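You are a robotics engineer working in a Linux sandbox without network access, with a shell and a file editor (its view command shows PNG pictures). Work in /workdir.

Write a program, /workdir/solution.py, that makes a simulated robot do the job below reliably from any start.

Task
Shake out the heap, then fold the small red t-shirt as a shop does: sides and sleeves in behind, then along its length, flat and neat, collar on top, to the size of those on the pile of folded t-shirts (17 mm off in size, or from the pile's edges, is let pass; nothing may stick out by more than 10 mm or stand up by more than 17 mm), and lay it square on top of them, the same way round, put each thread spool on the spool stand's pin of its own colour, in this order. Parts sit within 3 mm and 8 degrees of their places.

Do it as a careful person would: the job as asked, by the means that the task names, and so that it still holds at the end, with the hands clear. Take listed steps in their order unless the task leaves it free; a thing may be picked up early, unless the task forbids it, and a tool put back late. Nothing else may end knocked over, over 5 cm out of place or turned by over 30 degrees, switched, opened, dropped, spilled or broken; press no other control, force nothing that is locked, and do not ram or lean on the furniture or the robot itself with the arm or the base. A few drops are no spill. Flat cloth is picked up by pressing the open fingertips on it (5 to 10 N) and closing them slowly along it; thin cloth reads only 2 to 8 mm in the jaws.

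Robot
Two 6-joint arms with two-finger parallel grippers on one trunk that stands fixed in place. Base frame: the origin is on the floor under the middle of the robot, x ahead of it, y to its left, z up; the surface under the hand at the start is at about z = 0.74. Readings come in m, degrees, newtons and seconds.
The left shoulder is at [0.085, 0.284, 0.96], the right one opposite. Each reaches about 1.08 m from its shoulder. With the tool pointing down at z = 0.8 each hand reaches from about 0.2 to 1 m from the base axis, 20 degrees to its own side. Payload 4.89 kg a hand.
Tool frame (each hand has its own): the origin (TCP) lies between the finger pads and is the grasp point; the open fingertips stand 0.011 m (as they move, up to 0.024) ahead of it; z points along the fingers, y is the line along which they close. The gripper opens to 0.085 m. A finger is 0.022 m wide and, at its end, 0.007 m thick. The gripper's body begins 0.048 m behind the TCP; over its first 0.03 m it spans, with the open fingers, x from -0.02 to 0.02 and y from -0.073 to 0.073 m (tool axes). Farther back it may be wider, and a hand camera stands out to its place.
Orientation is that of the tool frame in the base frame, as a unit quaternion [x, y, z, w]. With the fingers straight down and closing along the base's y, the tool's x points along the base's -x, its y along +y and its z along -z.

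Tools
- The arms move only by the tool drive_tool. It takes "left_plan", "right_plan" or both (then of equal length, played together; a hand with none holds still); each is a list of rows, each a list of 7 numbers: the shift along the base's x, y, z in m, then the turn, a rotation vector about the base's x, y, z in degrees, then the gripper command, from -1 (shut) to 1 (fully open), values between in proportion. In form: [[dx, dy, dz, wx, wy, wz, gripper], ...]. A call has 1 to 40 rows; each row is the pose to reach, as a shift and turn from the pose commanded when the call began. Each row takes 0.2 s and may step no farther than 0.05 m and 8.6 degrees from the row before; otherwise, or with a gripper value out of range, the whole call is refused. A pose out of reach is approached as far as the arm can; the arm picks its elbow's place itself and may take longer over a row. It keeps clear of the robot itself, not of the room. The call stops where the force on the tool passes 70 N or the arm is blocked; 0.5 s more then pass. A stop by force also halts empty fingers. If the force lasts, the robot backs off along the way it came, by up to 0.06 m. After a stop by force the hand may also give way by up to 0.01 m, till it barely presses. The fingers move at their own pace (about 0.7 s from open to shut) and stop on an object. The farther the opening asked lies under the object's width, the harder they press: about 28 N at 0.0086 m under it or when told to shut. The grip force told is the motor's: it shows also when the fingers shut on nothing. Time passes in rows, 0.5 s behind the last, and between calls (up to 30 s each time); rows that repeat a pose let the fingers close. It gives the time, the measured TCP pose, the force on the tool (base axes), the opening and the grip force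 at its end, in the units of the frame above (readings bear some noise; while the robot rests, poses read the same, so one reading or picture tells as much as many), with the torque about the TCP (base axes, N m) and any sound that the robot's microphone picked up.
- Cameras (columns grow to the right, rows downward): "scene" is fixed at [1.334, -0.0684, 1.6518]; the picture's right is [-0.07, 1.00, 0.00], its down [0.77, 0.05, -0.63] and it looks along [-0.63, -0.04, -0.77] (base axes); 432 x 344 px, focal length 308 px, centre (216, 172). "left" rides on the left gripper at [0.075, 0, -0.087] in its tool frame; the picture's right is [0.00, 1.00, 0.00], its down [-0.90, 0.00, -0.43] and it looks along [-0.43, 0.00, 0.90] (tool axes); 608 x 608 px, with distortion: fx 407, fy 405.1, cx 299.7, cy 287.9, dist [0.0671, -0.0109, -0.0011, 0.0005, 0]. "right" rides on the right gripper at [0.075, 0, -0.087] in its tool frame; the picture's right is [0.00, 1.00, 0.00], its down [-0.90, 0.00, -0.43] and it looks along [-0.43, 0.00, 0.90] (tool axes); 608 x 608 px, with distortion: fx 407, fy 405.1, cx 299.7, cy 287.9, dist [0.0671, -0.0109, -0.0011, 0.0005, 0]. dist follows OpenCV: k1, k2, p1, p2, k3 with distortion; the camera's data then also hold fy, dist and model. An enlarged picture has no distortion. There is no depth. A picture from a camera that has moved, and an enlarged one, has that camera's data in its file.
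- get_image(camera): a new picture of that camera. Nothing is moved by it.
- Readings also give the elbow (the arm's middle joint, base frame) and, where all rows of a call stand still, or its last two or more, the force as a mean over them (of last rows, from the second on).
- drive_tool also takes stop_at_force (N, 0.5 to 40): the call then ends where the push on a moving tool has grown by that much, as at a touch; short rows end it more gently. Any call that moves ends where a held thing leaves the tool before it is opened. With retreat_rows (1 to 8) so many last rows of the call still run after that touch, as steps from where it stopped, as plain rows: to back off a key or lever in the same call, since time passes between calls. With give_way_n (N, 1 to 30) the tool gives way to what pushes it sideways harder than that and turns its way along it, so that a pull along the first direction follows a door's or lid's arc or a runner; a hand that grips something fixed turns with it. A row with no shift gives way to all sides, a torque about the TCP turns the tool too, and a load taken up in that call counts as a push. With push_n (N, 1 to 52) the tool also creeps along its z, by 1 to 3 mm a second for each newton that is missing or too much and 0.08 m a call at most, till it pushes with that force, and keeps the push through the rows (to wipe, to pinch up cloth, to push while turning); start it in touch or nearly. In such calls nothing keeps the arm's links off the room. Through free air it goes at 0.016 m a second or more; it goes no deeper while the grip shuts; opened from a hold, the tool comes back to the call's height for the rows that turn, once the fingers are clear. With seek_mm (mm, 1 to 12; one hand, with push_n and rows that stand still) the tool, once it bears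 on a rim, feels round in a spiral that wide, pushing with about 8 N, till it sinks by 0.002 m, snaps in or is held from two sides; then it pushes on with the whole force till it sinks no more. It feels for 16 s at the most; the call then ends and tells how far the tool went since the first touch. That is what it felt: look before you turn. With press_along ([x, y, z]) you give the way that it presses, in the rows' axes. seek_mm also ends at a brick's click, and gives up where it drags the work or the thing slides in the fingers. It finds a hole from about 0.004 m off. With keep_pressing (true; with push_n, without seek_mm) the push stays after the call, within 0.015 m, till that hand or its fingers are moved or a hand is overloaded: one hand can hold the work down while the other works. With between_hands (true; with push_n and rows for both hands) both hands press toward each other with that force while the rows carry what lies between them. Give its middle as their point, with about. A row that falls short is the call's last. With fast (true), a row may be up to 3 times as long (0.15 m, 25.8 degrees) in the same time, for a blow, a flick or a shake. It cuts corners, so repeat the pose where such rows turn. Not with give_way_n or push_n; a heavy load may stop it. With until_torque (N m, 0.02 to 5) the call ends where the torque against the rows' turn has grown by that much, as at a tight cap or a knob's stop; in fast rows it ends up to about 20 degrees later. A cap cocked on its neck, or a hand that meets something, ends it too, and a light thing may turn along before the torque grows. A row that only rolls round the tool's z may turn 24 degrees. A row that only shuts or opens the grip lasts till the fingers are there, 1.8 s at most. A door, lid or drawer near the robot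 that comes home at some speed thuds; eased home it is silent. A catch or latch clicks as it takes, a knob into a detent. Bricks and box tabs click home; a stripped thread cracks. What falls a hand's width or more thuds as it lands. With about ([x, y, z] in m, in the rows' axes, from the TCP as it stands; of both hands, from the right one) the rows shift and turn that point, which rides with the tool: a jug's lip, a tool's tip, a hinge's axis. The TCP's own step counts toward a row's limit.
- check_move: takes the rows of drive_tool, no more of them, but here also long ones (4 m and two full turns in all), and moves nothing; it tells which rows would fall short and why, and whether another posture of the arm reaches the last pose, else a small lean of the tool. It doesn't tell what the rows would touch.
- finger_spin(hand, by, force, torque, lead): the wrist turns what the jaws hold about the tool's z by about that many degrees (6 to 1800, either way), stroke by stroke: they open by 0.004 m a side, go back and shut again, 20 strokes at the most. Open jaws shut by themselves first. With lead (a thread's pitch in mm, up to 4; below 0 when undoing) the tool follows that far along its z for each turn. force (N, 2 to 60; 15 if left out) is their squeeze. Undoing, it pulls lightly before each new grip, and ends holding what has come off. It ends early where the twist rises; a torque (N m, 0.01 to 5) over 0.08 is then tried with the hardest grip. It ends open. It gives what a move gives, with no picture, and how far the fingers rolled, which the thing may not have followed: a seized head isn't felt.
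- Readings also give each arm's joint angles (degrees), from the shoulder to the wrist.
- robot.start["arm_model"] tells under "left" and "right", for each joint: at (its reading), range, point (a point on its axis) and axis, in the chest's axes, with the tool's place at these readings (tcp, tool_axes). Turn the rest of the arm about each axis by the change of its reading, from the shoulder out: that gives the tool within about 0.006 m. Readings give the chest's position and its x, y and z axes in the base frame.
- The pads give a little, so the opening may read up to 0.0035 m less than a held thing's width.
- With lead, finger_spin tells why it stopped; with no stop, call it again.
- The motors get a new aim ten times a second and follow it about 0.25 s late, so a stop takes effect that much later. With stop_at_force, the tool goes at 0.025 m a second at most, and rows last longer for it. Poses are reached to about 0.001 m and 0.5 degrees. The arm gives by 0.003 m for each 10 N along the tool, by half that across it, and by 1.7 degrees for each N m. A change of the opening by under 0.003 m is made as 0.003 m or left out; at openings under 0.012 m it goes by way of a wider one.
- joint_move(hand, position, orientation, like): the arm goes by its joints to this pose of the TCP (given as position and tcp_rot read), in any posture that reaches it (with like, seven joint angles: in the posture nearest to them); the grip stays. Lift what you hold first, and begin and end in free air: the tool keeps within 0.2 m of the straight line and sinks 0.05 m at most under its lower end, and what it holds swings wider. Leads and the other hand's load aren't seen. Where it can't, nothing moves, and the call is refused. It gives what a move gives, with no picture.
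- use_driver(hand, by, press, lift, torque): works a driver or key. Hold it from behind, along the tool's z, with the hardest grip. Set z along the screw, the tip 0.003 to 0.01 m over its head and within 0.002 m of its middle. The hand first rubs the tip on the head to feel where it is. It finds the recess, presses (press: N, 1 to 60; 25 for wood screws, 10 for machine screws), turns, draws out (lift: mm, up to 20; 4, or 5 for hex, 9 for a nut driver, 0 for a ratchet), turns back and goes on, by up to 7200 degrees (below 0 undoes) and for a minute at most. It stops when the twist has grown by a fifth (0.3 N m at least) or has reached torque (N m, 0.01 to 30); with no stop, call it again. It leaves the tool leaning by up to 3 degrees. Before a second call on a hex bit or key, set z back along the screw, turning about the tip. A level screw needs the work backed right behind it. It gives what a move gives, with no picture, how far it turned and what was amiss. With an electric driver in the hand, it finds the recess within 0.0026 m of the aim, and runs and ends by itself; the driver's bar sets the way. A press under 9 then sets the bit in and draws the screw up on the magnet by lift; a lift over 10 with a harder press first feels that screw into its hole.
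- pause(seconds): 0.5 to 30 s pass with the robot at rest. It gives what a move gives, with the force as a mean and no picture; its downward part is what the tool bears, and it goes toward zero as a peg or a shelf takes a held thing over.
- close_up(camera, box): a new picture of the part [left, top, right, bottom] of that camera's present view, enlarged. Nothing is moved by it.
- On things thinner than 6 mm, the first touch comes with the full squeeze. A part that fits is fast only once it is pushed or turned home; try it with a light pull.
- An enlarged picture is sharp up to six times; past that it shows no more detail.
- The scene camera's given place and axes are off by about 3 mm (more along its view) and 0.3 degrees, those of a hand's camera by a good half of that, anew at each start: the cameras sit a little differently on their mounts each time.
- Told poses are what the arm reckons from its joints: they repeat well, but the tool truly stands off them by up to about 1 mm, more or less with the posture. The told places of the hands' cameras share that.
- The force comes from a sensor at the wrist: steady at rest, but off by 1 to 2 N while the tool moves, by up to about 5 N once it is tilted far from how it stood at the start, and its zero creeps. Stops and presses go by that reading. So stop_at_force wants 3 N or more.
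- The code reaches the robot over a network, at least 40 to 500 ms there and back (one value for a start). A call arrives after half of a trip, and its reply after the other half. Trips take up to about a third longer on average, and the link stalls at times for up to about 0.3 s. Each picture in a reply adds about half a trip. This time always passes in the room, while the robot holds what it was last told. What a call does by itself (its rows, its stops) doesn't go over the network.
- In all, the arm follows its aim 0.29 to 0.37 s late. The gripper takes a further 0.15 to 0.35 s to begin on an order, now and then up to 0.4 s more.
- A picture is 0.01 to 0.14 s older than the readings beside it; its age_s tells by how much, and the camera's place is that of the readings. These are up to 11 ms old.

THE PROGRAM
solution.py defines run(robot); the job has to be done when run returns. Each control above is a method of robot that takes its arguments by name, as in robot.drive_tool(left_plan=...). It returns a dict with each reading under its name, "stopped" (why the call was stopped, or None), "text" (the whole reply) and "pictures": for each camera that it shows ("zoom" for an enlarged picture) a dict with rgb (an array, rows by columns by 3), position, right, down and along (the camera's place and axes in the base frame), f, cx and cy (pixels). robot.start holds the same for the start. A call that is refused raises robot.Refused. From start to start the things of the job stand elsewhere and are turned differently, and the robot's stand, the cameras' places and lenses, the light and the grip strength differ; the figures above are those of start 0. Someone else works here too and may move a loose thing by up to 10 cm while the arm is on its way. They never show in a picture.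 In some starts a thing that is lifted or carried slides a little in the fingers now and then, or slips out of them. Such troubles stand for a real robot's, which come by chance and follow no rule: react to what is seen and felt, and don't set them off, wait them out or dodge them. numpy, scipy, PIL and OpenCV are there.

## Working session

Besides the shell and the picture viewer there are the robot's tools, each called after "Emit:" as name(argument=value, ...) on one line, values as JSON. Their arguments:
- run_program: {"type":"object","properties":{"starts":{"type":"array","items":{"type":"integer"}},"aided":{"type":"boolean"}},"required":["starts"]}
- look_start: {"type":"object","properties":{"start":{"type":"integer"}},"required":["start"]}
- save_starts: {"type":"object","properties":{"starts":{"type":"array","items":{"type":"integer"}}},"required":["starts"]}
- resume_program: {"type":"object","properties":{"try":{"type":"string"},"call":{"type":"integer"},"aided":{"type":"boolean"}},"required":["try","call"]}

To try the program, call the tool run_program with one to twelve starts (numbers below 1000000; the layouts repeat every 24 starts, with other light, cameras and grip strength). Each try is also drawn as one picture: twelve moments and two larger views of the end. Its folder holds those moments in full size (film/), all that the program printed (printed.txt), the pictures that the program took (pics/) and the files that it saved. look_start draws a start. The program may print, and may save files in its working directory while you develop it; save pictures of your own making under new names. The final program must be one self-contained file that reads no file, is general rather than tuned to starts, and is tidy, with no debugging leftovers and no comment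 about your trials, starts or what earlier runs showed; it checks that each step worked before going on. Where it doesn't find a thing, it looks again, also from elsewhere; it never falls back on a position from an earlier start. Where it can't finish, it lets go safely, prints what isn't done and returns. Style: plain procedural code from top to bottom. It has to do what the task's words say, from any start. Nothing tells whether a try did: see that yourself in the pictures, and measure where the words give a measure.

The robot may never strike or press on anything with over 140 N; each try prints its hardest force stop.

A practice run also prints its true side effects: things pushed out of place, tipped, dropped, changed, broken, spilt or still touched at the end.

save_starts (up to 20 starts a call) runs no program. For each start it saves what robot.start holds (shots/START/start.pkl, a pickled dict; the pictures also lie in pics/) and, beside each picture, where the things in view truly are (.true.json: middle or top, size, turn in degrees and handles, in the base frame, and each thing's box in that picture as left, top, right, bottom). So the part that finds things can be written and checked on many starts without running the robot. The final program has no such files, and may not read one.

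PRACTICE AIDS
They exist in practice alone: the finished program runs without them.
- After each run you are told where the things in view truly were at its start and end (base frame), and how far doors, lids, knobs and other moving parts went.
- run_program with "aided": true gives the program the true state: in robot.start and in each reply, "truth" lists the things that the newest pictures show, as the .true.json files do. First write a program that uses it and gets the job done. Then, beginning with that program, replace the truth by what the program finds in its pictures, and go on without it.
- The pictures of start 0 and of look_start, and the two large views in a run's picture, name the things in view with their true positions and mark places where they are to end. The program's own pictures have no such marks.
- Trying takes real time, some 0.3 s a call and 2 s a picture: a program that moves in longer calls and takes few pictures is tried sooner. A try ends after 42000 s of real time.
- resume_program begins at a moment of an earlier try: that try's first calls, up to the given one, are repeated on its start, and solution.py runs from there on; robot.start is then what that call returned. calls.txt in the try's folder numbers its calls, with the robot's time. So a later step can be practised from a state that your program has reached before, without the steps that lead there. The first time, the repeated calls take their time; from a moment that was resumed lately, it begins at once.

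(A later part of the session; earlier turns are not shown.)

View /workdir/view/q.png

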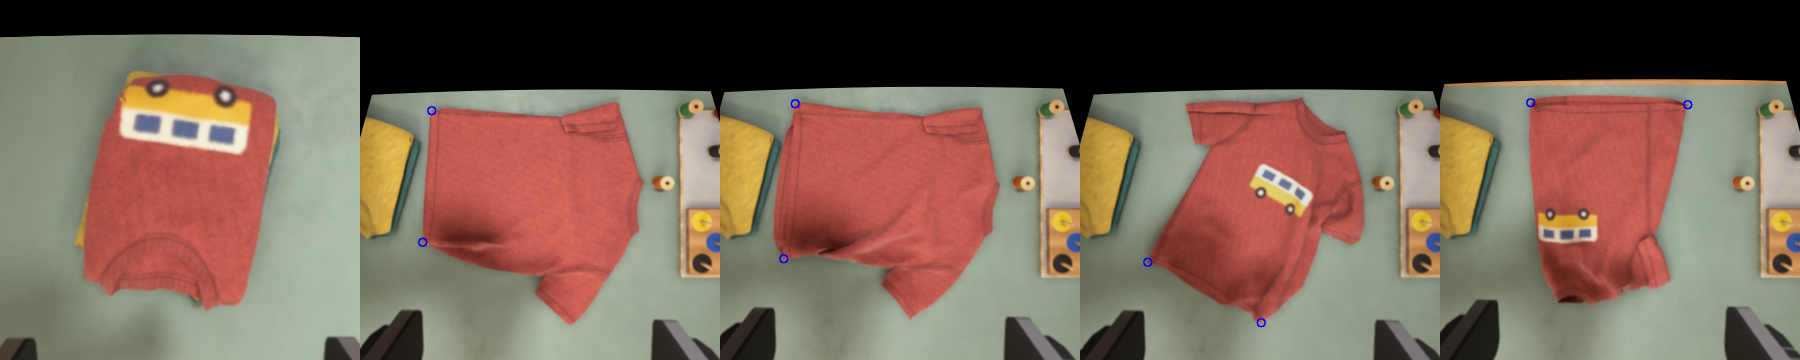

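```bash
cd /workdir && md5sum solution.py dev/final_b.py && wc -l solution.py && ls && ls dev && ls runs 2>/dev/null | tail -5
```

```text
97e31a3f02afb0ee5e1b4139c4ef1201  solution.py
97e31a3f02afb0ee5e1b4139c4ef1201  dev/final_b.py
1380 solution.py
dev
pics
runs
shots
solution.py
start0
view
base.py
cam.py
clear.py
e1.py
e10.py
e11.py
e11_body.py
e12.py
e2.py
e3.py
e4.py
e5.py
e6.py
e7.py
e8.py
e9.py
endstate.py
exp.py
fake.py
fake2.py
final_a.py
final_b.py
force.py
full.sh
grid.py
harness.py
helpers.py
judge.py
mk.sh
mont.py
old2_p1.py
old2_p2.py
old3_p1.py
old3_p2.py
old4_p1.py
old4_p2.py
old5_p0.py
old5_p1.py
old5_p2.py
old6_p2.py
old7_p2.py
old8_p2.py
old_p1.py
old_p2.py
p0.py
p1.py
p2.py
p3.py
p4.py
p5.py
piles.json
quick.py
res.sh
rooms.txt
rs.py
seq.py
sheet.py
stages.py
strip.py
sum.sh
t1.py
t10.py
t11.py
t12.py
t13.py
t14.py
t15.py
t16.py
t17.py
t18.py
t19.py
t2.py
t3.py
t30.py
t4.py
t5.py
t6.py
t7.py
t8.py
t9.py
var.sh
028_start108
028_start110
028_start111
028_start76
028_start85
```

```bash
cd /workdir && sed -n 1,520p solution.py
```

```text
"""Shake out, fold and stack the red t-shirt, then put the thread spools on their pins."""
import cv2
import numpy as np
from scipy.optimize import linear_sum_assignment
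from scipy.spatial.transform import Rotation

HANDS = ("left", "right")
SIDE = {"left": 1, "right": -1}
TABLE = 0.74
PILE = 0.782  # height of the top of the folded shirts
OPEN = 0.085
CAMERA = np.array([0.075, 0.0, -0.087])  # place of a hand's camera in the tool frame

robot = None
aim = {}  # hand -> commanded pose: x, y, z, yaw, lean along x, lean along y, opening
base = {}  # hand -> foot of the arm
camera_shift = {}  # hand -> measured correction of its camera's place, in the tool frame
reading = {}  # the newest reply


class Stuck(Exception):
    """A step could not be done."""


class Spoiled(Stuck):
    """The shirt did not come to lie as it should."""


# ---------------------------------------------------------------- poses and reach

def unit(v):
    v = np.asarray(v, float)
    return v / max(np.linalg.norm(v), 1e-9)


def along(degrees):
    return np.array([np.cos(np.radians(degrees)), np.sin(np.radians(degrees))])


def bearing(v):
    return float(np.degrees(np.arctan2(v[1], v[0])))


def wrap(degrees, period=360):
    return (degrees + period / 2) % period - period / 2


def pose(xy, z, yaw=0.0, lean=(0.0, 0.0), width=OPEN):
    """Fingers down, turned by yaw, their tips swung by lean (degrees towards x and y)."""
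    return np.array([xy[0], xy[1], z, yaw, lean[0], lean[1], width], float)


def moved(p, dx=0.0, dy=0.0, dz=0.0, width=None):
    p = p + np.array([dx, dy, dz, 0, 0, 0, 0])
    if width is not None:
        p[6] = width
    return p


def rotation(p):
    lean = Rotation.from_rotvec([p[5], -p[4], 0], degrees=True)
    return lean * Rotation.from_euler("z", p[3], degrees=True) * Rotation.from_quat([0, 1, 0, 0])


def fingers(p):
    return rotation(p).apply([0, 0, 1])


def tip_length(width):
    """How far the fingertips stand ahead of the TCP at this opening."""
    return 0.024 - 0.05715 + np.sqrt(0.05715 ** 2 - (width / 2 - 0.0055) ** 2)


def tips_at(xy, z, yaw=0.0, lean=(0.0, 0.0), width=0.0):
    """The pose with the lowest edge of the fingertips at height z over xy."""
    p = pose(xy, z + 0.011 * np.sin(np.radians(np.hypot(*lean))), yaw, lean, width)
    p[:3] -= fingers(p) * tip_length(width)
    return p


def measured(hand):
    """The pose that the hand reports, with its yaw counted on from the commanded one."""
    turn = Rotation.from_quat(reading[hand + "_tcp_rot"])
    z = turn.apply([0, 0, 1])
    lean = unit(z[:2]) * np.degrees(np.arccos(np.clip(-z[2], -1, 1)))
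    place = reading[hand + "_position"]
    p = pose(place, place[2], 0, lean, reading[hand + "_width"])
    upright = Rotation.from_rotvec([-lean[1], lean[0], 0], degrees=True) * turn
    before = aim[hand][3] if hand in aim else 0.0
    p[3] = before + wrap(bearing(-upright.apply([1, 0, 0])) - before)
    return p


def reachable(hand, p):
    """Whether the arm (elbow up, 0.425 and 0.392 m long) takes this pose with some room to spare."""
    z = fingers(p)
    wrist = p[:3] - 0.242 * z - base[hand]
    radius = np.hypot(*wrist[:2])
    if radius < 0.22:
        return False
    heading = bearing(wrist) + SIDE[hand] * np.degrees(np.arcsin(0.134 / radius))
    across = np.append(along(heading + 90), 0)
    forearm_end = wrist - 0.1 * unit(np.cross(z, across)) + SIDE[hand] * 0.134 * across
    return 0.175 < np.linalg.norm(forearm_end) < 0.8 and abs(p[3] - heading) < 168


# ---------------------------------------------------------------- moving

def note(reply):
    reading.clear()
    reading.update(reply)
    return reply


def force(hand):
    return np.array(reading[hand + "_contact_force"], float)


def line(start, end, step=0.045, rows=1):
    """Rows from one pose to another; step is in metres a row."""
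    turn = abs(end[3] - start[3]) + np.linalg.norm(end[4:6] - start[4:6])
    rows = max(rows, int(np.ceil(np.linalg.norm(end[:3] - start[:3]) / step)), int(np.ceil(turn / 8.2)))
    return [start + (end - start) * k / rows for k in range(1, rows + 1)]


def route(hand, poses, step=0.045):
    rows = []
    for p in poses:
        rows += line(rows[-1] if rows else aim[hand], p, step)
    return rows


def play(tracks, **options):
    """Play rows (hand -> list of poses) together. Tells whether they ran to their end."""
    count = max(len(rows) for rows in tracks.values())
    for first in range(0, count, 40):
        plans = {}
        for hand, rows in tracks.items():
            rows = (list(rows) + [rows[-1]] * count)[first:min(first + 40, count)]
            back = rotation(aim[hand]).inv()
            plans[hand + "_plan"] = [
                [float(v) for v in (*(p[:3] - aim[hand][:3]), *(rotation(p) * back).as_rotvec(degrees=True),
                                    np.clip(2 * p[6] / OPEN - 1, -1, 1))] for p in rows]
            aim[hand] = rows[-1].copy()
        note(robot.drive_tool(**plans, **options))
        whole = not reading["stopped"]
        for hand in tracks:
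            now = measured(hand)
            now[:3] -= 0.00045 * force(hand) * (np.linalg.norm(force(hand)) > 3)
            off = np.linalg.norm(now[:3] - aim[hand][:3])
            askew = np.degrees((rotation(now) * rotation(aim[hand]).inv()).magnitude())
            if off > 0.012 or askew > 4:
                whole = False
            if not whole or "push_n" in options or (off > 0.002 and np.linalg.norm(force(hand)) < 3):
                aim[hand][:3] = now[:3]
            if askew > 1 and not whole:
                aim[hand][3:6] = now[3:6]
        if not whole:
            return False
    return True


def move(goals, step=0.045, rows=1, **options):
    """Move the hands (hand -> pose) in straight lines, arriving together."""
    rows = max(len(line(aim[hand], p, step, rows)) for hand, p in goals.items())
    return play({hand: line(aim[hand], p, step, rows) for hand, p in goals.items()}, **options)


# ---------------------------------------------------------------- seeing

def project(pic, points):
    """Pixels at which a picture shows these points."""
    d = np.asarray(points, float) - pic["position"]
    depth = np.maximum(d @ pic["along"], 1e-3)
    x, y = np.clip(d @ pic["right"] / depth, -1.5, 1.5), np.clip(d @ pic["down"] / depth, -1.5, 1.5)
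    if pic.get("dist") is not None:
        k1, k2, p1, p2, k3 = pic["dist"]
        r2 = x * x + y * y
        k = 1 + r2 * (k1 + r2 * (k2 + r2 * k3))
        x, y = x * k + 2 * p1 * x * y + p2 * (r2 + 2 * x * x), y * k + p1 * (r2 + 2 * y * y) + 2 * p2 * x * y
    return np.stack([pic["cx"] + pic["f"] * x, pic["cy"] + pic.get("fy", pic["f"]) * y], -1)


def top_view(pic, centre, half, z=TABLE, res=0.001, hand=True):
    """The picture laid on the level plane at z. Rows run along x, columns along y."""
    origin = np.asarray(centre[:2], float) - half
    steps = [np.arange(int(2 * h / res)) * res for h in np.broadcast_to(half, 2)]
    xy = np.stack(np.meshgrid(*steps, indexing="ij"), -1) + origin
    uv = project(pic, np.dstack([xy, np.full(xy.shape[:2], z)])).astype(np.float32)
    rows, columns = pic["rgb"].shape[:2]
    seen = (uv[..., 0] > 1) & (uv[..., 0] < columns - 2) & (uv[..., 1] > 1) & (uv[..., 1] < rows - 2)
    if hand:  # the open fingers hide the lower corners
        x, y = (uv[..., 0] - pic["cx"]) / pic["f"], (uv[..., 1] - pic["cy"]) / pic["f"]
        seen &= (y < 0.14) | ((np.abs(x) < 0.325 + 0.42 * np.maximum(y - 0.27, 0)) & (y < 0.68))
    rgb = cv2.remap(pic["rgb"], uv[..., 0], uv[..., 1], cv2.INTER_LINEAR)
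    return {"rgb": rgb, "seen": seen, "xy": xy, "origin": origin, "res": res, "pic": pic}


def tints(rgb):
    """Redness, yellowness and brightness, the first two free of shading."""
    c = cv2.GaussianBlur(rgb.astype(np.float32), (0, 0), 0.8) + 6
    return np.log(c[..., 0] / c[..., 1]), np.log(c[..., 1] / c[..., 2]), c.max(-1)


def table_mask(view):
    red, yellow, bright = tints(view["rgb"])
    return (red > -0.3) & (red < 0.16) & (yellow > 0.02) & (yellow < 0.4) & (bright > 55) & view["seen"]


def red_mask(view):
    red, yellow, bright = tints(view["rgb"])
    return (red > 0.28) & (yellow < 0.2 + 0.3 * red) & (bright > 45) & view["seen"]


def yellow_mask(view):
    red, yellow, bright = tints(view["rgb"])
    return (yellow > 0.48) & (red > -0.04) & (red < 0.1 + 0.4 * yellow) & (bright > 60) & view["seen"]


def disc(radius):
    return cv2.getStructuringElement(cv2.MORPH_ELLIPSE, (2 * int(radius) + 1,) * 2)


def largest(mask, view, neck=0.004):
    """The largest patch of a mask with its holes filled; bridges thinner than twice neck are cut."""
    mask = cv2.morphologyEx(mask.astype(np.uint8), cv2.MORPH_OPEN, disc(neck / view["res"]))
    contours = cv2.findContours(mask, cv2.RETR_EXTERNAL, cv2.CHAIN_APPROX_NONE)[0]
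    patch = np.zeros_like(mask)
    if contours:
        cv2.drawContours(patch, [max(contours, key=cv2.contourArea)], 0, 1, -1)
    return patch > 0


def outline(mask, view):
    contour = max(cv2.findContours(mask.astype(np.uint8), cv2.RETR_EXTERNAL, cv2.CHAIN_APPROX_NONE)[0], key=len)
    return contour[:, 0, ::-1] * view["res"] + view["origin"]


def area(mask, view):
    return mask.sum() * view["res"] ** 2


def picture(camera):
    pic = dict(robot.get_image(camera=camera)["pictures"][camera])
    if camera in camera_shift:
        pic["position"] = pic["position"] + rotation(aim[camera]).apply(camera_shift[camera])
    return pic


def viewing(hand, xy, height, yaw=0.0):
    """A pose whose camera sees xy from that height, as nearly from above as the arm can."""
    outward = unit(np.asarray(xy[:2]) - base[hand][:2])
    for slant in sorted(range(-40, 60, 2), key=abs):
        p = pose(xy, TABLE + height, yaw, slant * outward - 12.5 * along(yaw))
        p[:2] -= outward * height * np.tan(np.radians(slant))
        p[:3] -= rotation(p).apply(CAMERA)
        if reachable(hand, p):
            return p
    raise Stuck("a place on the table is out of the cameras' reach")


def look(hand, xy, height, yaw=0.0):
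    move({hand: viewing(hand, xy, height, yaw)})
    return picture(hand)


def calibrate(hand, xy, height, locate):
    """Correct a camera's place: seen from two opposite turns of the wrist, its error changes sign."""
    pics = [look(hand, xy, height, SIDE[hand] * yaw) for yaw in (90, -90)]
    places = [locate(pic) for pic in pics]
    if places[0] is not None and places[1] is not None and np.linalg.norm(places[0] - places[1]) < 0.02:
        shift = rotation(aim[hand]).inv().apply([*(places[0] - places[1]) / 2, 0])
        camera_shift[hand] = camera_shift.get(hand, 0) + shift
    return pics


# ---------------------------------------------------------------- the table and what is on it

def find_table():
    """Outline of the table top, and rough places of the heap and the pile, from the scene camera."""
    view = top_view(picture("scene"), (0.75, 0.0), np.array([0.65, 1.1]), TABLE, 0.004, hand=False)
    top = largest(table_mask(view), view, 0.012)
    if area(top, view) < 0.2:
        return None
    rows, columns = (np.flatnonzero(top.sum(axis) > share * top.sum(axis).max()) for axis, share in ((1, 0.3), (0, 0.25)))
    low, high = view["xy"][rows[0], columns[0]], view["xy"][rows[-1], columns[-1]]
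    on_table = np.all((view["xy"] > low) & (view["xy"] < high), -1)
    heap = largest(red_mask(view) & on_table, view, 0.016)
    pile = largest(yellow_mask(view) & on_table, view, 0.03)
    if area(heap, view) < 0.004 or area(pile, view) < 0.015:
        return None
    eye = view["pic"]["position"]
    lowered = lambda xy, height: xy + (eye[:2] - xy) * height / (eye[2] - TABLE)
    return {"low": low, "high": high, "heap": lowered(view["xy"][heap].mean(0), 0.04),
            "pile": lowered(view["xy"][pile].mean(0), 0.04)}


def straight(points):
    """Middle and direction of the line that most of the points lie on."""
    vx, vy, x, y = cv2.fitLine(points.astype(np.float32), cv2.DIST_L1, 0, 1e-4, 1e-4).ravel()
    return np.array([x, y], float), np.array([vx, vy], float)


def left_of(u):
    return np.array([-u[1], u[0]])


def block(edge, u):
    """The box round the outline of a folded shirt whose long sides run roughly along u."""
    for _ in range(3):
        a, b = edge @ u, edge @ left_of(u)
        flank = np.abs(a - (a.max() + a.min()) / 2) < 0.33 * np.ptp(a)
        ways = [straight(edge[flank & (side * (b - b[flank].mean()) > 0)])[1] for side in (1, -1)]
        u = unit(sum(way * np.sign(way @ u) for way in ways))
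    axes = np.array([u, left_of(u)])
    low, high = (edge @ axes.T).min(0), (edge @ axes.T).max(0)
    return {"centre": (low + high) / 2 @ axes, "u": u, "v": left_of(u), "length": high[0] - low[0], "width": high[1] - low[1]}


def see_pile(pic, centre):
    """The box round the pile's top shirt, with u pointing to its collar, or None."""
    view = top_view(pic, centre, 0.24, PILE - 0.007)
    mask = largest(yellow_mask(view), view, 0.006)
    if area(mask, view) < 0.02:
        return None
    edge = outline(mask, view)
    _, size, turn = cv2.minAreaRect(edge.astype(np.float32))
    pile = block(edge, along(turn + 90 * (size[1] > size[0])))
    pile["whole"] = area(mask, view) > 0.89 * pile["length"] * pile["width"]
    middle = edge[np.abs((edge - pile["centre"]) @ pile["v"]) < 0.01]
    if ((middle.max(0) + middle.min(0)) / 2 - pile["centre"]) @ pile["u"] > 0:  # the neck's notch shortens its end
        pile["u"], pile["v"] = -pile["u"], -pile["v"]
    return pile


def see_lane(pic, centre):
    """The table's near edge (x) and the free lane between the things to the right and left (y), or None."""
    view = top_view(pic, centre, np.array([0.3, 0.45]), TABLE, 0.002)
    ground = largest(table_mask(view), view, 0.004)
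    if area(ground, view) < 0.08:
        return None
    x, y = view["xy"][..., 0], view["xy"][..., 1]
    near = np.median([x[column, 0].min() for column in ground.T if column.sum() > 100]) - 0.008
    things = ~table_mask(view) & view["seen"] & (x > near + 0.025) & (x < near + 0.42)
    things = y[cv2.morphologyEx(things.astype(np.uint8), cv2.MORPH_OPEN, disc(2)) > 0]
    bounds = np.sort([centre[1] - 0.35, centre[1] + 0.35, *things[np.abs(things - centre[1]) < 0.35]])
    widest = np.diff(bounds).argmax()
    return near, bounds[widest], bounds[widest + 1] - 0.008


def survey():
    """Find the table, the heap, the pile and the free lane beside it, where the shirt is to be folded."""
    room = find_table()
    if room is None:
        move({hand: pose((0.4, 0.5 * SIDE[hand]), 1.15) for hand in HANDS})
        room = find_table()
    if room is None:
        raise Stuck("the table with the heap and the pile is not to be seen")
    centre = np.array([room["low"][0] + 0.16, room["pile"][1] + 0.37])
    room["rest"] = {"left": pose((0.45, max(centre[1] + 0.42, 0.25)), 1.05),
                    "right": pose((0.45, min(room["pile"][1], -0.35)), 1.1)}
    move({"left": room["rest"]["left"]})
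    lane = see_lane(look("right", centre, 0.56), centre) or see_lane(look("right", centre + [0.05, 0], 0.5), centre)
    if lane is None or lane[2] - lane[1] < 0.36:
        raise Stuck("there is no free place on the table to fold the shirt")
    room["near"], room["right"], room["left"] = lane
    room["collar"] = np.array([max(room["near"] + (0.037 if room["near"] < 0.5 else 0.027), 0.345),
                               min((room["right"] + room["left"]) / 2, room["left"] - 0.25)])
    calibrate("right", room["pile"], 0.46, lambda pic: (see_pile(pic, room["pile"]) or {}).get("centre"))
    look_at_pile(room)
    return room


def look_at_pile(room):
    for height in (0.44, 0.52, 0.56):
        pile = see_pile(look("right", room["pile"], height), room["pile"])
        if pile:
            settled = np.linalg.norm(pile["centre"] - room["pile"]) < 0.04
            room["pile"], room["stack"] = pile["centre"], pile
            if settled and (pile["whole"] or height > 0.55):
                return
    raise Stuck("the pile of folded shirts is not to be seen")


def see_shirt(pic, centre, room, z):
    """The red shirt's patch and outline on the level plane at z, or None."""
    view = top_view(pic, centre, 0.36, z)
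    x, y = view["xy"][..., 0], view["xy"][..., 1]
    on_table = (x > room["near"] - 0.002) & (x < room["near"] + 0.69) & (y > room["low"][1] - 0.02)
    red = red_mask(view)
    mask = largest(red & on_table, view, 0.002)
    if area(mask, view) < 0.008:
        return None
    view.update(mask=mask, edge=outline(mask, view), points=view["xy"][mask], area=area(mask, view))
    view["whole"] = not (cv2.dilate(mask.astype(np.uint8), disc(4)).astype(bool) & ~view["seen"]).any()
    view["print"] = see_print(view, largest(mask & ~red, view, 0.002))
    return view


def see_print(view, patch):
    """The way from the print to the hem (its yellow band lies nearest to that), or None if it doesn't show."""
    band = patch & yellow_mask(view)
    if area(patch, view) < 0.003 or area(band, view) < 0.001:
        return None
    points = view["xy"][patch]
    across = np.linalg.eigh(np.cov(points.T))[1][:, 0]
    return across * np.sign(across @ (view["xy"][band].mean(0) - points.mean(0)))


def look_at_shirt(room, centre, height=0.56, z=TABLE + 0.003):
    """The shirt from above; where it isn't seen whole, from a better place."""
    shirt, centre = None, np.asarray(centre, float)
    for elsewhere in (room["collar"] + [0.25, 0], room["heap"], room["pile"], centre):
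        move({"left": room["rest"]["left"], "right": viewing("right", centre, height)})
        seen = see_shirt(picture("right"), centre, room, z)
        if seen and (seen["whole"] or shirt):
            return seen
        shirt = seen or shirt
        centre = (seen["edge"].min(0) + seen["edge"].max(0)) / 2 - [0.03, 0] if seen else elsewhere
        height = 0.56
    if shirt is None:
        raise Stuck("the red shirt is not to be seen")
    return shirt


def corner(shirt, way):
    return shirt["edge"][(shirt["edge"] @ way).argmax()]


def far_tips(shirt):
    """Two tips that lie far apart, the left one first. Of rivals for the other, the one farther ahead is taken."""
    hull = cv2.convexHull(shirt["edge"].astype(np.float32))[:, 0].astype(float)
    gaps = np.linalg.norm(hull[:, None] - hull[None], axis=-1)
    left = max(np.unravel_index(gaps.argmax(), gaps.shape), key=lambda k: hull[k, 1])
    return [hull[left], hull[(gaps[left] + 0.5 * hull[:, 0]).argmax()]]


def inside(shirt, tip, depth=0.014):
    """The point to grip a tip by."""
    near = shirt["points"][np.linalg.norm(shirt["points"] - tip, axis=1) < 0.04]
    return tip + depth * unit(near.mean(0) - tip)


def measure(shirt):
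    """Axes (u towards the hem, v to the left) and landmarks of a shirt that lies with its collar nearest."""
    edge, u = shirt["edge"], np.array([1.0, 0.0])
    for _ in range(3):
        a, b = edge @ u, edge @ left_of(u)
        body = (a > a.max() - 0.45 * np.ptp(a)) & (a < a.max() - 0.12 * np.ptp(a))
        sides = {hand: straight(edge[body & (SIDE[hand] * (b - b[body].mean()) > 0)]) for hand in HANDS}
        u = unit(sum(way * np.sign(way @ u) for _, way in sides.values()))
    v, a = left_of(u), edge @ u
    middle = (sides["left"][0] + sides["right"][0]) / 2
    upper = edge[a < a.min() + 0.5 * np.ptp(a)]
    hem = {hand: edge[(edge @ (u + SIDE[hand] * v)).argmax()] for hand in HANDS}
    end = edge[(a > a.max() - 0.05) & (edge @ v < hem["left"] @ v - 0.02) & (edge @ v > hem["right"] @ v + 0.02)]
    across = straight(end)[1] if len(end) > 40 else v
    return {"u": u, "v": v, "across": across * np.sign(across @ v), "collar": middle + u * (a.min() - middle @ u),
            "length": np.ptp(a), "width": (sides["left"][0] - sides["right"][0]) @ v, "hem": hem,
            "cuff": {hand: upper[(upper @ (SIDE[hand] * v - 0.2 * u)).argmax()] for hand in HANDS}}


def side_point(shirt, shape, side, distance):
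    """The point of the left (1) or right (-1) edge at this distance from the collar."""
    edge = shirt["edge"][np.abs((shirt["edge"] - shape["collar"]) @ shape["u"] - distance) < 0.004]
    return edge[(side * edge @ shape["v"]).argmax()]


# ---------------------------------------------------------------- handling cloth

def reaching(hand, xy, z, yaw, width):
    """Tips at xy, z with this yaw or near it, leaning about the closing line as far as the reach takes."""
    for turn in sorted(range(-90, 91, 10), key=abs):
        for lean in sorted(range(-32, 51, 2), key=abs):
            p = tips_at(xy, z, yaw + turn, -lean * along(yaw + turn), width)
            if reachable(hand, p) and reachable(hand, moved(p, dz=0.05)):
                return p
    raise Spoiled("the shirt lies out of the %s hand's reach" % hand)


def in_reach(hand, xy, z, yaw, lean=(0.0, 0.0), width=0.0):
    """Tips at xy, z, swung outward or inward as far as the reach takes."""
    outward = unit(np.asarray(xy) - base[hand][:2])
    for extra in sorted(range(-50, 90), key=abs):
        p = tips_at(xy, z, yaw, np.asarray(lean) + extra * outward, width)
        if reachable(hand, p):
            return p
    return tips_at(xy, z, yaw, lean, width)


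def tips(hand):
    return aim[hand][:3] + fingers(aim[hand]) * tip_length(aim[hand][6])


def together(paths, longest=0.048, **options):
    """Play paths (hand -> equally many poses) so that the hands pass their poses at the same time."""
    tracks = {hand: [] for hand in paths}
    for poses in zip(*paths.values()):
        starts = [tracks[hand][-1] if tracks[hand] else aim[hand] for hand in paths]
        rows = max(len(line(a, b, longest)) for a, b in zip(starts, poses))
        for hand, a, b in zip(paths, starts, poses):
            tracks[hand] += line(a, b, longest, rows)
    return play(tracks, **options)


def expect(condition, complaint):
    if not condition:
        raise Spoiled(complaint)


def has_cloth(hand):
    return 0.001 < reading[hand + "_width"] < 0.02


def pinch(spots, middle, rise=0.08):
    """Press the open fingertips on the cloth (hand -> pose) and shut them. A miss is tried nearer its middle."""
    move({hand: moved(p, dz=rise) for hand, p in spots.items()})
    for _ in range(3):
        play({hand: route(hand, [moved(p, dz=0.03), moved(p, dz=0.012)]) + [moved(p, dz=0.004), p]
              for hand, p in spots.items()})
```

```bash
cd /workdir && sed -n 520,930p solution.py
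```

```text
              for hand, p in spots.items()})
        tracks = {}
        for hand, p in spots.items():
            shut = moved(p, width=0.0)
            shut[:3] -= fingers(p) * (tip_length(0.0) - tip_length(p[6]) + 0.001)
            tracks[hand] = line(aim[hand], shut, rows=2)
        play(tracks)
        spots = {hand: moved(p, *0.005 * unit(middle - p[:2]), -0.0007) for hand, p in spots.items() if not has_cloth(hand)}
        if not spots:
            return
    raise Spoiled("the fingers did not get hold of the shirt")


def carry(paths, longest=0.048, **options):
    """Move the hands that hold the shirt, and see that they still do."""
    together(paths, longest, **options)
    expect(all(has_cloth(hand) for hand in paths), "the shirt slipped out of the fingers")


def let_go(hands):
    together({hand: [aim[hand], moved(aim[hand], width=0.03), moved(aim[hand], dz=0.1, width=0.03)] for hand in hands})


def set_down(room):
    """Lay down in the lane what the hands still hold in the air, and open them."""
    x, y = room["collar"]
    holding = [hand for hand in HANDS if has_cloth(hand) and tips(hand)[2] > TABLE + 0.1]
    empty = [hand for hand in HANDS if hand not in holding]
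    low = [hand for hand in empty if tips(hand)[2] < TABLE + 0.2]
    if low:
        let_go(low)
    if empty:
        move({hand: room["rest"][hand] for hand in empty})
    if holding:
        aside = {hand: y + SIDE[hand] * 0.1 * (len(holding) - 1) for hand in holding}
        together({hand: [in_reach(hand, xy, TABLE + height, aim[hand][3]) for xy, height in
                         ((tips(hand)[:2], 0.5), ((x + 0.3, aside[hand]), 0.4), ((x + 0.05, aside[hand]), 0.02))]
                  for hand in holding})
        let_go(holding)


def wipe_off(way, reach=0.03):
    """Open both hands a little and draw them off along way, over the edge that they held."""
    paths = {}
    for hand in HANDS:
        p, off, z = aim[hand], tips(hand)[:2] + reach * np.asarray(way), tips(hand)[2]
        paths[hand] = [moved(p, width=0.016), in_reach(hand, off, z - 0.002, p[3], p[4:6] * 0.8, 0.016),
                       in_reach(hand, off, z + 0.06, p[3], p[4:6] * 0.6, 0.016)]
    together(paths)


def abreast(y, stations):
    """Paths of both hands side by side, closing along x. A station is x, height, gap and lean."""
    return {hand: [in_reach(hand, (x, y + SIDE[hand] * gap / 2), TABLE + height, -90 * SIDE[hand], (lean, 0))
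                   for x, height, gap, lean in stations] for hand in HANDS}


def turning(hand, grip, start, end, height, t, lean):
    """The pose at share t of a fold that carries the cloth from start over to end."""
    slack = 1 - 0.13 * np.sin(np.pi * t) ** 0.5 * (1 + 0.4 * np.sin(2 * np.pi * t) ** 2)
    xy = (start + end) / 2 + (start - end) / 2 * np.cos(np.pi * t) * slack
    z = TABLE + 0.003 + np.linalg.norm(end - start) / 2 * np.sin(np.pi * t) * slack + height * t
    return in_reach(hand, xy, z, grip[3], grip[4:6] * (1 - t) + lean)


# ---------------------------------------------------------------- shaking the shirt out

def drag_out(room, shirt):
    """Draw the shirt into the lane by one of its tips, so that both hands reach it."""
    tip = inside(shirt, far_tips(shirt)[0])
    yaw = bearing(tip - base["right"][:2])
    pinch({"right": reaching("right", tip, TABLE + 0.002, yaw, 0.035)}, shirt["points"].mean(0), 0.14)
    goal = np.array([min(room["near"] + 0.40, 0.85), room["collar"][1] + 0.10])
    halfway = (tip[0] - 0.02, min(tip[1] + 0.18, goal[1]))
    carry({"right": [moved(aim["right"], dz=0.015), in_reach("right", halfway, TABLE + 0.02, yaw),
                     in_reach("right", goal, TABLE + 0.01, yaw)]})
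    let_go(["right"])
    return look_at_shirt(room, goal + [0.04, -0.11], 0.40)


def on_pile(room, points, margin):
    pile = room["stack"]
    offset = points - pile["centre"]
    return np.maximum(np.abs(offset @ pile["u"]) - pile["length"] / 2, np.abs(offset @ pile["v"]) - pile["width"] / 2) < margin


def take_off_pile(room):
    """Lift the shirt off the pile by its collar end, so that it falls open, and lay it in the lane."""
    pile, (x, y) = room["stack"], room["collar"]
    points = look_at_shirt(room, pile["centre"], 0.44, PILE + 0.012)["points"]
    spot = points[np.linalg.norm(points - pile["centre"] - 0.075 * pile["u"], axis=1).argmin()]
    yaw = wrap(bearing(pile["u"]), 180)
    pinch({"right": reaching("right", spot, PILE + 0.008, yaw, 0.03)}, pile["centre"])
    over = min(x + 0.3, 0.8)
    up = [(spot - 0.08 * pile["u"], 0.2), (pile["centre"], 0.5), ((over, y), 0.5)]
    down = [((x + 0.4, y), 0.38), ((x + 0.02, y), 0.015)]
    for stations in (up, down):
        carry({"right": [in_reach("right", xy, TABLE + height, yaw) for xy, height in stations]})
    let_go(["right"])
    return look_at_shirt(room, (x + 0.18, y))


def take_up(shirt, spots, z, width):
    """Pinch the shirt at two spots (by hand), closing across the line between them. Tells their distance."""
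    v = spots["left"] - spots["right"]
    grips = {hand: reaching(hand, spots[hand], z, bearing(-SIDE[hand] * v), width) for hand in HANDS}
    pinch(grips, shirt["points"].mean(0), 0.14)
    return np.linalg.norm(v)


def stretch(x, y, height, widest):
    """Draw the hands apart till the cloth between them is taut. Tells their distance."""
    together(abreast(y, [(x, height, widest, 0)]), 0.01, stop_at_force=3.5)
    return tips("left")[1] - tips("right")[1] - 0.012


def shake_out(room, shirt, corners, height):
    """Lift the shirt by two corners, shake it at this height and lay it down with the held edge nearest."""
    x, y = room["collar"]
    spots = {hand: inside(shirt, tip) for hand, tip in zip(HANDS, sorted(corners, key=lambda tip: -tip[1]))}
    gap = min(take_up(shirt, spots, TABLE + 0.002, 0.035), 0.44)
    over = min(x + 0.3, 0.8)
    carry({hand: [moved(aim[hand], dz=0.04)] + path for hand, path in abreast(y, [(over, height, gap, 0)]).items()})
    gap = stretch(over, y, height, 0.47)
    beats = [(0.04, 0.04), (-0.04, -0.02)] * 2 + [(0.0, 0.0)]
    carry(abreast(y, [(over + dx, height + dz, gap, 0) for dx, dz in beats]), 0.14, fast=True)
    narrow = min(gap, 2 * (room["left"] - y) - 0.07, 2 * (y - room["right"]) - 0.05)
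    carry(abreast(y, [(min(x + height, 0.95), height - 0.04, gap, 0), (x + 0.31, 0.285, gap, 0)] +
                  [(x + 0.26 - 0.23 * t, 0.26 - 0.25 * t, gap if t < 0.6 else narrow, 0) for t in np.linspace(0, 1, 6)]))
    let_go(HANDS)
    return look_at_shirt(room, (x + height / 2, y), height + 0.13)


def lay_flat(room, shirt, corners):
    """Lift the shirt by the corners of its hem (by hand) and draw it down flat, the collar nearest."""
    x, y = room["collar"]
    v = unit(corners["left"] - corners["right"])
    inward = left_of(v) * np.sign(left_of(v) @ (shirt["points"].mean(0) - corners["left"]))
    spots = {hand: corners[hand] - 0.022 * SIDE[hand] * v + 0.01 * inward for hand in HANDS}
    gap = min(take_up(shirt, spots, TABLE + 0.001, 0.03) + 0.003, 0.3)
    carry(abreast(y, [(x + 0.2, 0.2, gap, 0), (x + 0.05, 0.43, gap, 0)]))
    start, height = (room["near"] - 0.06, 0.27) if room["near"] > 0.37 else (0.24, 0.385)  # past the table's edge if it can
    carry(abreast(y, [(start, 0.43, gap, 0), (start, height, gap, 0)]))
    end = x + 0.407
    carry(abreast(y, [(start + (end - start) * min(1, 1.1 * t - 0.1 * t ** 4),
                       0.012 + (height - 0.012) * (1 - t) * (1 + 0.35 * t), gap, -30 * t)
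                      for t in np.linspace(0, 1, 7)[1:]]), 0.14, fast=True)
    wipe_off((1, 0))
    return look_at_shirt(room, (x + 0.18, y))


def sleeve_spans(shape):
    return [SIDE[hand] * (shape["cuff"][hand] - shape["collar"]) @ shape["v"] for hand in HANDS]


def collar_shows(shirt, shape):
    """Whether both tips of the collar lie out, side by side in the shirt's middle."""
    edge = (shirt["edge"] - shape["collar"]) @ np.array([shape["u"], shape["v"]]).T
    left, right = (edge[(edge[:, 0] + (np.abs(side * edge[:, 1] - 0.067) > 0.052)).argmin()] for side in (1, -1))
    return abs(left[0] - right[0]) < 0.012 and abs(left[1] - right[1] - 0.102) < 0.013 and abs(left[1] + right[1]) < 0.04


def lies_flat(shirt):
    """Whether the shirt lies spread out on its face, the collar nearest."""
    if shirt["area"] < 0.128 or shirt["print"] is not None:
        return False
    shape = measure(shirt)
    return (abs(shape["length"] - 0.44) < 0.025 and abs(shape["width"] - 0.323) < 0.016 and -6 < bearing(shape["u"]) < 9
            and abs(shape["across"] @ shape["u"]) < 0.15 and min(sleeve_spans(shape)) > 0.17 and collar_shows(shirt, shape))


def ends_of(shirt, way):
    """The corners of the edge that lies this way, the left one first."""
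    return [corner(shirt, way + side * left_of(way)) for side in (1, -1)]


def find_hem(shirt, slack):
    """The way to the hem, if the outline has a square end as wide as the shirt's body; else None."""
    hem = None
    for degrees in range(0, 360, 15):
        left, right = ends_of(shirt, along(degrees))
        way, edge = left_of(unit(right - left)), shirt["edge"] - (left + right) / 2
        edge = edge[edge @ way > -0.13]
        misfit = np.percentile(np.abs(np.maximum(edge @ way, np.abs(edge @ left_of(way)) - 0.16)), 90)
        if misfit < slack and shirt["area"] > 0.08 and (shirt["print"] is None or shirt["print"] @ way > 0.7):
            hem, slack = way, misfit
    return hem


def loose_corners(shirt, turn):
    """Two corners to shake the shirt by: by turns those that hung lowest, or the lowest and one that was held."""
    lowest = corner(shirt, [1, 0])
    pairs = [[corner(shirt, [1, 0.7]), corner(shirt, [1, -0.7])],
             [lowest, corner(shirt, [-0.5, 1])], [lowest, corner(shirt, [-0.5, -1])]]
    pair = pairs[turn % 3]
    if np.linalg.norm(pair[0] - pair[1]) < 0.19:
        pair[1] = shirt["edge"][np.linalg.norm(shirt["edge"] - pair[0], axis=1).argmax()]
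    return pair


def open_up(room, shirt, done):
    """One step from however the shirt lies towards lying flat. Tells how it then lies, and what was done."""
    if on_pile(room, shirt["points"], -0.02).mean() > 0.2:
        return take_off_pile(room), "hung"
    last, face_up = done[-1], shirt["print"] is not None
    clear = dict(shirt, edge=shirt["edge"][~on_pile(room, shirt["edge"], 0.025)])
    if last == "heaped" or (last != "dragged" and shirt["points"][:, 1].mean() < room["right"] + 0.05):
        return drag_out(room, clear), "dragged"
    hem = find_hem(shirt, 0.019 if done[-3:] != ["hung"] * 3 else 0.023)
    if hem is not None and last != "laid" and (-hem[0] if face_up else hem[0]) > -0.35:
        return lay_flat(room, shirt, dict(zip(HANDS, ends_of(clear, hem)[::-1 if face_up else 1]))), "laid"
    if last == "laid" and not face_up:  # by the sleeves, so that the hem falls free
        corners = [corner(clear, [-0.35, side]) for side in (1, -1)]
    elif hem is not None:  # by one side, to turn it round
        corners = ends_of(clear, left_of(hem))
    else:
        corners = far_tips(clear) if last == "dragged" else loose_corners(clear, len(done))
    return shake_out(room, shirt, corners, 0.35 if last == "dragged" else 0.45), "hung"


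def free_sleeves(room, shirt, aside):
    """Lift the shoulders, this far from the middle, till the sleeves hang free, and lay them down again."""
    shape = measure(shirt)
    u, v, edge = shape["u"], shape["v"], shirt["edge"] - shape["collar"]
    spots = {}
    for hand in HANDS:
        shoulder = edge[np.abs(edge @ v - aside * SIDE[hand]) < 0.004]
        spots[hand] = shape["collar"] + shoulder[(shoulder @ u).argmin()] + 0.009 * u
    grips = {hand: reaching(hand, spots[hand], TABLE + 0.001, bearing(u) - 90 * SIDE[hand], 0.03) for hand in HANDS}
    pinch(grips, shirt["points"].mean(0), 0.1)
    taut = np.clip(room["near"] + 0.002 - shape["collar"][0], -0.008, 0.002)  # the collar stays on the table
    up = [(0.04, 0.06, 0), (0.12, 0.15, 0), (0.21, 0.2, 0), (0.19, 0.17, 0)]
    down = [(0.15, 0.135, 0), (0.11, 0.095, 4), (0.07, 0.06, 18), (0.03, 0.03, 32), (taut, 0.012, 36)]
    carry({hand: [in_reach(hand, spots[hand] + ahead * u + 0.003 * SIDE[hand] * v, TABLE + height, grips[hand][3], lean * u)
                  for ahead, height, lean in up + down] for hand in HANDS})
    wipe_off(-u)
    return look_at_shirt(room, shape["collar"] + 0.18 * u)


def sleeves_out(room, shirt):
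    """Whether both sleeves lie at their full length, as far as the pile lets them."""
    shape = measure(shirt)
    return all(span > 0.222 or on_pile(room, shape["cuff"][hand], 0.025) for hand, span in zip(HANDS, sleeve_spans(shape)))


def spread(room, shirt):
    """Shake the shirt out till it lies flat on its face, with its sleeves out."""
    done = ["heaped" if shirt["area"] < 0.07 else "laid" if shirt["area"] < 0.128 else "hung"]
    for _ in range(40):
        relapses = sum(before == "freed" != after for before, after in zip(done, done[1:]))
        aside = (0.151, 0.135, 0.162, 0.118)[relapses % 4]  # where one hold has tucked the collar under, take another
        try:
            shirt, step = (free_sleeves(room, shirt, aside), "freed") if lies_flat(shirt) else open_up(room, shirt, done)
        except Spoiled:
            set_down(room)
            shirt, step = look_at_shirt(room, room["collar"] + [0.2, 0]), "heaped"
        done.append(step)
        if step == "freed" and lies_flat(shirt) and (sleeves_out(room, shirt) or done[-3:] == ["freed"] * 3):
            return shirt
    raise Stuck("the shirt could not be spread out")


# ---------------------------------------------------------------- folding

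def clear_of_things(shirt, spot, way):
    """The spot, moved along way till the fingers have nothing but shirt and table round them."""
    things = ~table_mask(shirt) & shirt["seen"] & (cv2.dilate(shirt["mask"].astype(np.uint8), disc(4)) == 0)
    things = shirt["xy"][cv2.morphologyEx(things.astype(np.uint8), cv2.MORPH_OPEN, disc(4)) > 0]
    for _ in range(7):
        if (np.linalg.norm(things - spot, axis=1) < 0.036).any():
            spot = spot + 0.005 * way
    return spot


def fold_side(room, shirt, own, width):
    """Fold one side in, the own hand at the hem and the other at the sleeve."""
    side, other = SIDE[own], HANDS[own == "left"]
    shape = measure(shirt)
    u, v, across = shape["u"], shape["v"], shape["across"]
    crease = shape["collar"] + (width / 2 + 0.005) * v
    if own == "right":
        crease, u = straight(np.array([side_point(shirt, shape, 1, a) for a in np.linspace(0.05, shape["length"] - 0.05, 30)]))
        u = u * np.sign(u[0])
        v = left_of(u)
        crease = crease - (width + 0.018) * v
    across = along(bearing(v) + np.clip(bearing(across) - bearing(v), -7, 7))
    starts = {other: clear_of_things(shirt, shape["cuff"][own] + 0.005 * u - side * 0.014 * v, -side * v - 0.4 * u),
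              own: shape["hem"][own] - 0.018 * u - side * 0.008 * v}
    ends = {hand: p - 2 * ((p - crease) @ v) / (across @ v) * across for hand, p in starts.items()}
    ends[own] = ends[own] - 0.004 * u - side * (0.014 if own == "left" else 0.078) * v  # deep flaps at the hem stay shut
    ends[other] = ends[other] - 0.008 * u
    grips = {hand: reaching(hand, p, TABLE + 0.001, bearing(u), 0.028) for hand, p in starts.items()}
    height = {other: 0.013 if own == "left" else 0.02, own: 0.013}
    at = lambda hand, t, lean: turning(hand, grips[hand], starts[hand], ends[hand], height[hand], t, lean)
    shares = np.linspace(0, 1, 10)[1:]
    for roll in range(38, -1, -2):  # the hand turns over with the cloth, as far as its reach and its camera let it
        paths = {own: [at(own, t, side * roll * t * v) for t in shares]}
        if paths[own][-1][4] < 44 and reachable(own, paths[own][-1]):
            break
    tilts = [side * (32 + 6 * t) * v + 0.8 * max(p[4] - 5, 0) * u for t, p in zip(shares, paths[own])]  # wrists apart
    paths[other] = [at(other, max(t, 0.2), tilt) for t, tilt in zip(shares, tilts)]
    middle = shirt["points"].mean(0)
    move({other: moved(grips[other], dz=0.08), own: pose(starts[own] + side * 0.16 * v - 0.08 * u, 1.0)})
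    pinch({other: grips[other]}, middle)
    raised = in_reach(other, starts[other] - side * 0.05 * v, TABLE + 0.05, grips[other][3], tilts[0])
    carry({other: [at(other, 0.05, 0.15 * tilts[0]), raised]})
    pinch({own: grips[own]}, middle, 0.06)
    paths[other][0] = (raised + paths[other][1]) / 2
    carry(paths)
    wipe_off(-side * v)
    move({hand: in_reach(hand, tips(hand)[:2] + (hand == own) * side * 0.2 * v, 0.92, aim[hand][3]) for hand in HANDS})
    level = crease + (shape["collar"] + 0.18 * u - crease) @ u * u
    return look_at_shirt(room, level - side * (0.16 if own == "left" else 0.09) * v)


def draw_left(room, shirt):
    """Draw the shirt to the left by its folded edge: it comes square, and its right sleeve pulls out."""
    shape = measure(shirt)
    u, v = shape["u"], shape["v"]
    spots = {"left": side_point(shirt, shape, 1, 0.34) - 0.008 * v, "right": side_point(shirt, shape, 1, 0.08) - 0.008 * v}
    now, hem = (spots["left"][1] + spots["right"][1]) / 2, shape["hem"]["right"][0] - base["right"][0]
    farthest = base["right"][1] + 0.08 + np.sqrt(max(1.02 ** 2 - hem ** 2, 0))  # the right hand has yet to fold the hem
    y = np.clip(min(room["left"] - 0.05, farthest), now + 0.02, now + 0.12)
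    grips = {hand: reaching(hand, p, TABLE + 0.002, bearing(u), 0.03) for hand, p in spots.items()}
    pinch(grips, shirt["points"].mean(0))
    ends = {hand: in_reach(hand, (spots[hand][0], y), TABLE + 0.012, grips[hand][3] - bearing(u), (0, -12)) for hand in HANDS}
    carry({hand: [moved(aim[hand], dz=0.01), ends[hand]] for hand in HANDS})
    wipe_off((0, 1), 0.02)
    return look_at_shirt(room, (shape["collar"][0] + 0.18, y - 0.15))


def fold_length(room, strip):
    """Fold the hem up to the shoulders."""
    shape = measure(strip)
    shoulders, hem = (sum(side_point(strip, shape, side, a) for side in (1, -1)) for a in (0.06, shape["length"] - 0.03))
    u, collar = unit(hem - shoulders), shape["collar"]
    v = left_of(u)
    inset = min(0.024, ((shape["hem"]["left"] - shape["hem"]["right"]) @ v - 0.102) / 2)
    starts = {hand: shape["hem"][hand] - SIDE[hand] * inset * v - 0.015 * u for hand in HANDS}
    nearer, farther = sorted((p - collar) @ u for p in starts.values())
    span = farther - 0.048 - 0.7 * max(0.428 - nearer, 0)  # a curled hem unrolls on the way
    ends = {hand: p - span * u for hand, p in starts.items()}
    grips = {}
    for hand in HANDS:
        grips[hand] = reaching(hand, starts[hand], TABLE + 0.0015, bearing(u) - 90 * SIDE[hand], 0.042)
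        if np.hypot(*grips[hand][4:6]) < 12:  # the wrists lean apart
            grips[hand] = tips_at(starts[hand], TABLE + 0.0005, grips[hand][3], -SIDE[hand] * 12 * v, 0.042)
    pinch(grips, strip["points"].mean(0))
    carry({hand: [turning(hand, grips[hand], starts[hand], ends[hand], 0.026, t, t * (35 * u - SIDE[hand] * 14 * v))
                  for t in np.linspace(0, 1, 12)[1:]] for hand in HANDS})
    wipe_off(-u)
    return look_at_shirt(room, collar + 0.12 * u, 0.42, TABLE + 0.012)


def expect_strip(shirt, width, slack):
    """See that the shirt lies at its full length, this wide in the body."""
    shape = measure(shirt)
    expect(abs(shape["length"] - 0.445) < 0.025 and abs(shape["width"] - width) < slack, "a side of the shirt is folded badly")


def fold_up(room, shirt):
    """Fold the spread shirt to the pile's size. It then lies on its face, the collar nearest."""
    pile = room["stack"]
    half_folded = (measure(shirt)["width"] + pile["width"] - 0.018) / 2
    shirt = fold_side(room, shirt, "left", pile["width"])
    expect_strip(shirt, half_folded, 0.025)
    shirt = draw_left(room, shirt)
    expect_strip(shirt, half_folded, 0.025)
    shirt = fold_side(room, shirt, "right", pile["width"])
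    expect_strip(shirt, pile["width"] - 0.018, 0.02)
    packet = fold_length(room, shirt)
    box = block(packet["edge"], np.array([-1.0, 0.0]))
    expect(all(abs(box[size] - pile[size]) < 0.03 for size in ("length", "width")), "the fold has not the pile's size")
    return packet


# ---------------------------------------------------------------- laying it on the pile

def take_by_fold(packet):
    """Pinch the middle of the far, folded end. Tells the poses that lift the shirt till it hangs."""
    box = block(packet["edge"], np.array([-1.0, 0.0]))
    u, v = box["u"], box["v"]
    a, b = (packet["points"] - box["centre"]) @ u, (packet["points"] - box["centre"]) @ v
    spot = box["centre"] + (np.percentile(a, 0.5) + 0.015) * u + b.mean() * v
    yaw = wrap(bearing(u), 180) - 90
    grip = in_reach("right", spot, TABLE + 0.006, yaw, 22 * u, 0.055)
    grip[2] += 0.0275 * np.sin(np.radians(abs(grip[4:6] @ u))) - 0.003 - 0.011 * np.sin(np.radians(np.hypot(*grip[4:6])))
    pinch({"right": grip}, box["centre"])
    return [in_reach("right", spot + 0.05 * u, TABLE + 0.12, yaw, 15 * u), in_reach("right", spot + 0.12 * u, PILE + 0.26, yaw)]


def lay_down(pile, lift):
    """Carry the shirt over the pile and lower it, its collar first, drawing it along the pile."""
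    u = pile["u"]
    way = [(0.27, 0.26, 0), (0.27, 0.215, 6), (0.22, 0.195, 12), (0.17, 0.16, 18), (0.125, 0.12, 23), (0.08, 0.075, 29),
           (0.04, 0.04, 35), (0.015, 0.022, 35), (0, 0.016, 35)]
    path = [in_reach("right", pile["centre"] + (ahead - 0.092) * u + 0.018 * ahead * pile["v"], PILE + height,
                     wrap(bearing(u), 180) - 90, lean * u) for ahead, height, lean in way]
    carry({"right": lift + [path[0]] * 4})  # it stops swinging meanwhile
    carry({"right": path[1:]})
    p = aim["right"]
    together({"right": [moved(p, width=0.03), moved(p, *-0.035 * u, 0.006, 0.03), moved(p, *-0.05 * u, 0.08, 0.03)]})


def look_at_stack(room):
    """The shirt on the pile: its box, the areas of its creases and its print, and its outline about the pile's middle."""
    pile = room["stack"]
    shirt = look_at_shirt(room, pile["centre"], 0.44, PILE + 0.014)
    ahead = (shirt["xy"] - pile["centre"]) @ pile["u"]
    red, hull = red_mask(shirt), np.zeros(shirt["mask"].shape, np.uint8)
    cv2.fillConvexPoly(hull, cv2.convexHull(cv2.findNonZero(shirt["mask"].astype(np.uint8))), 1)
```

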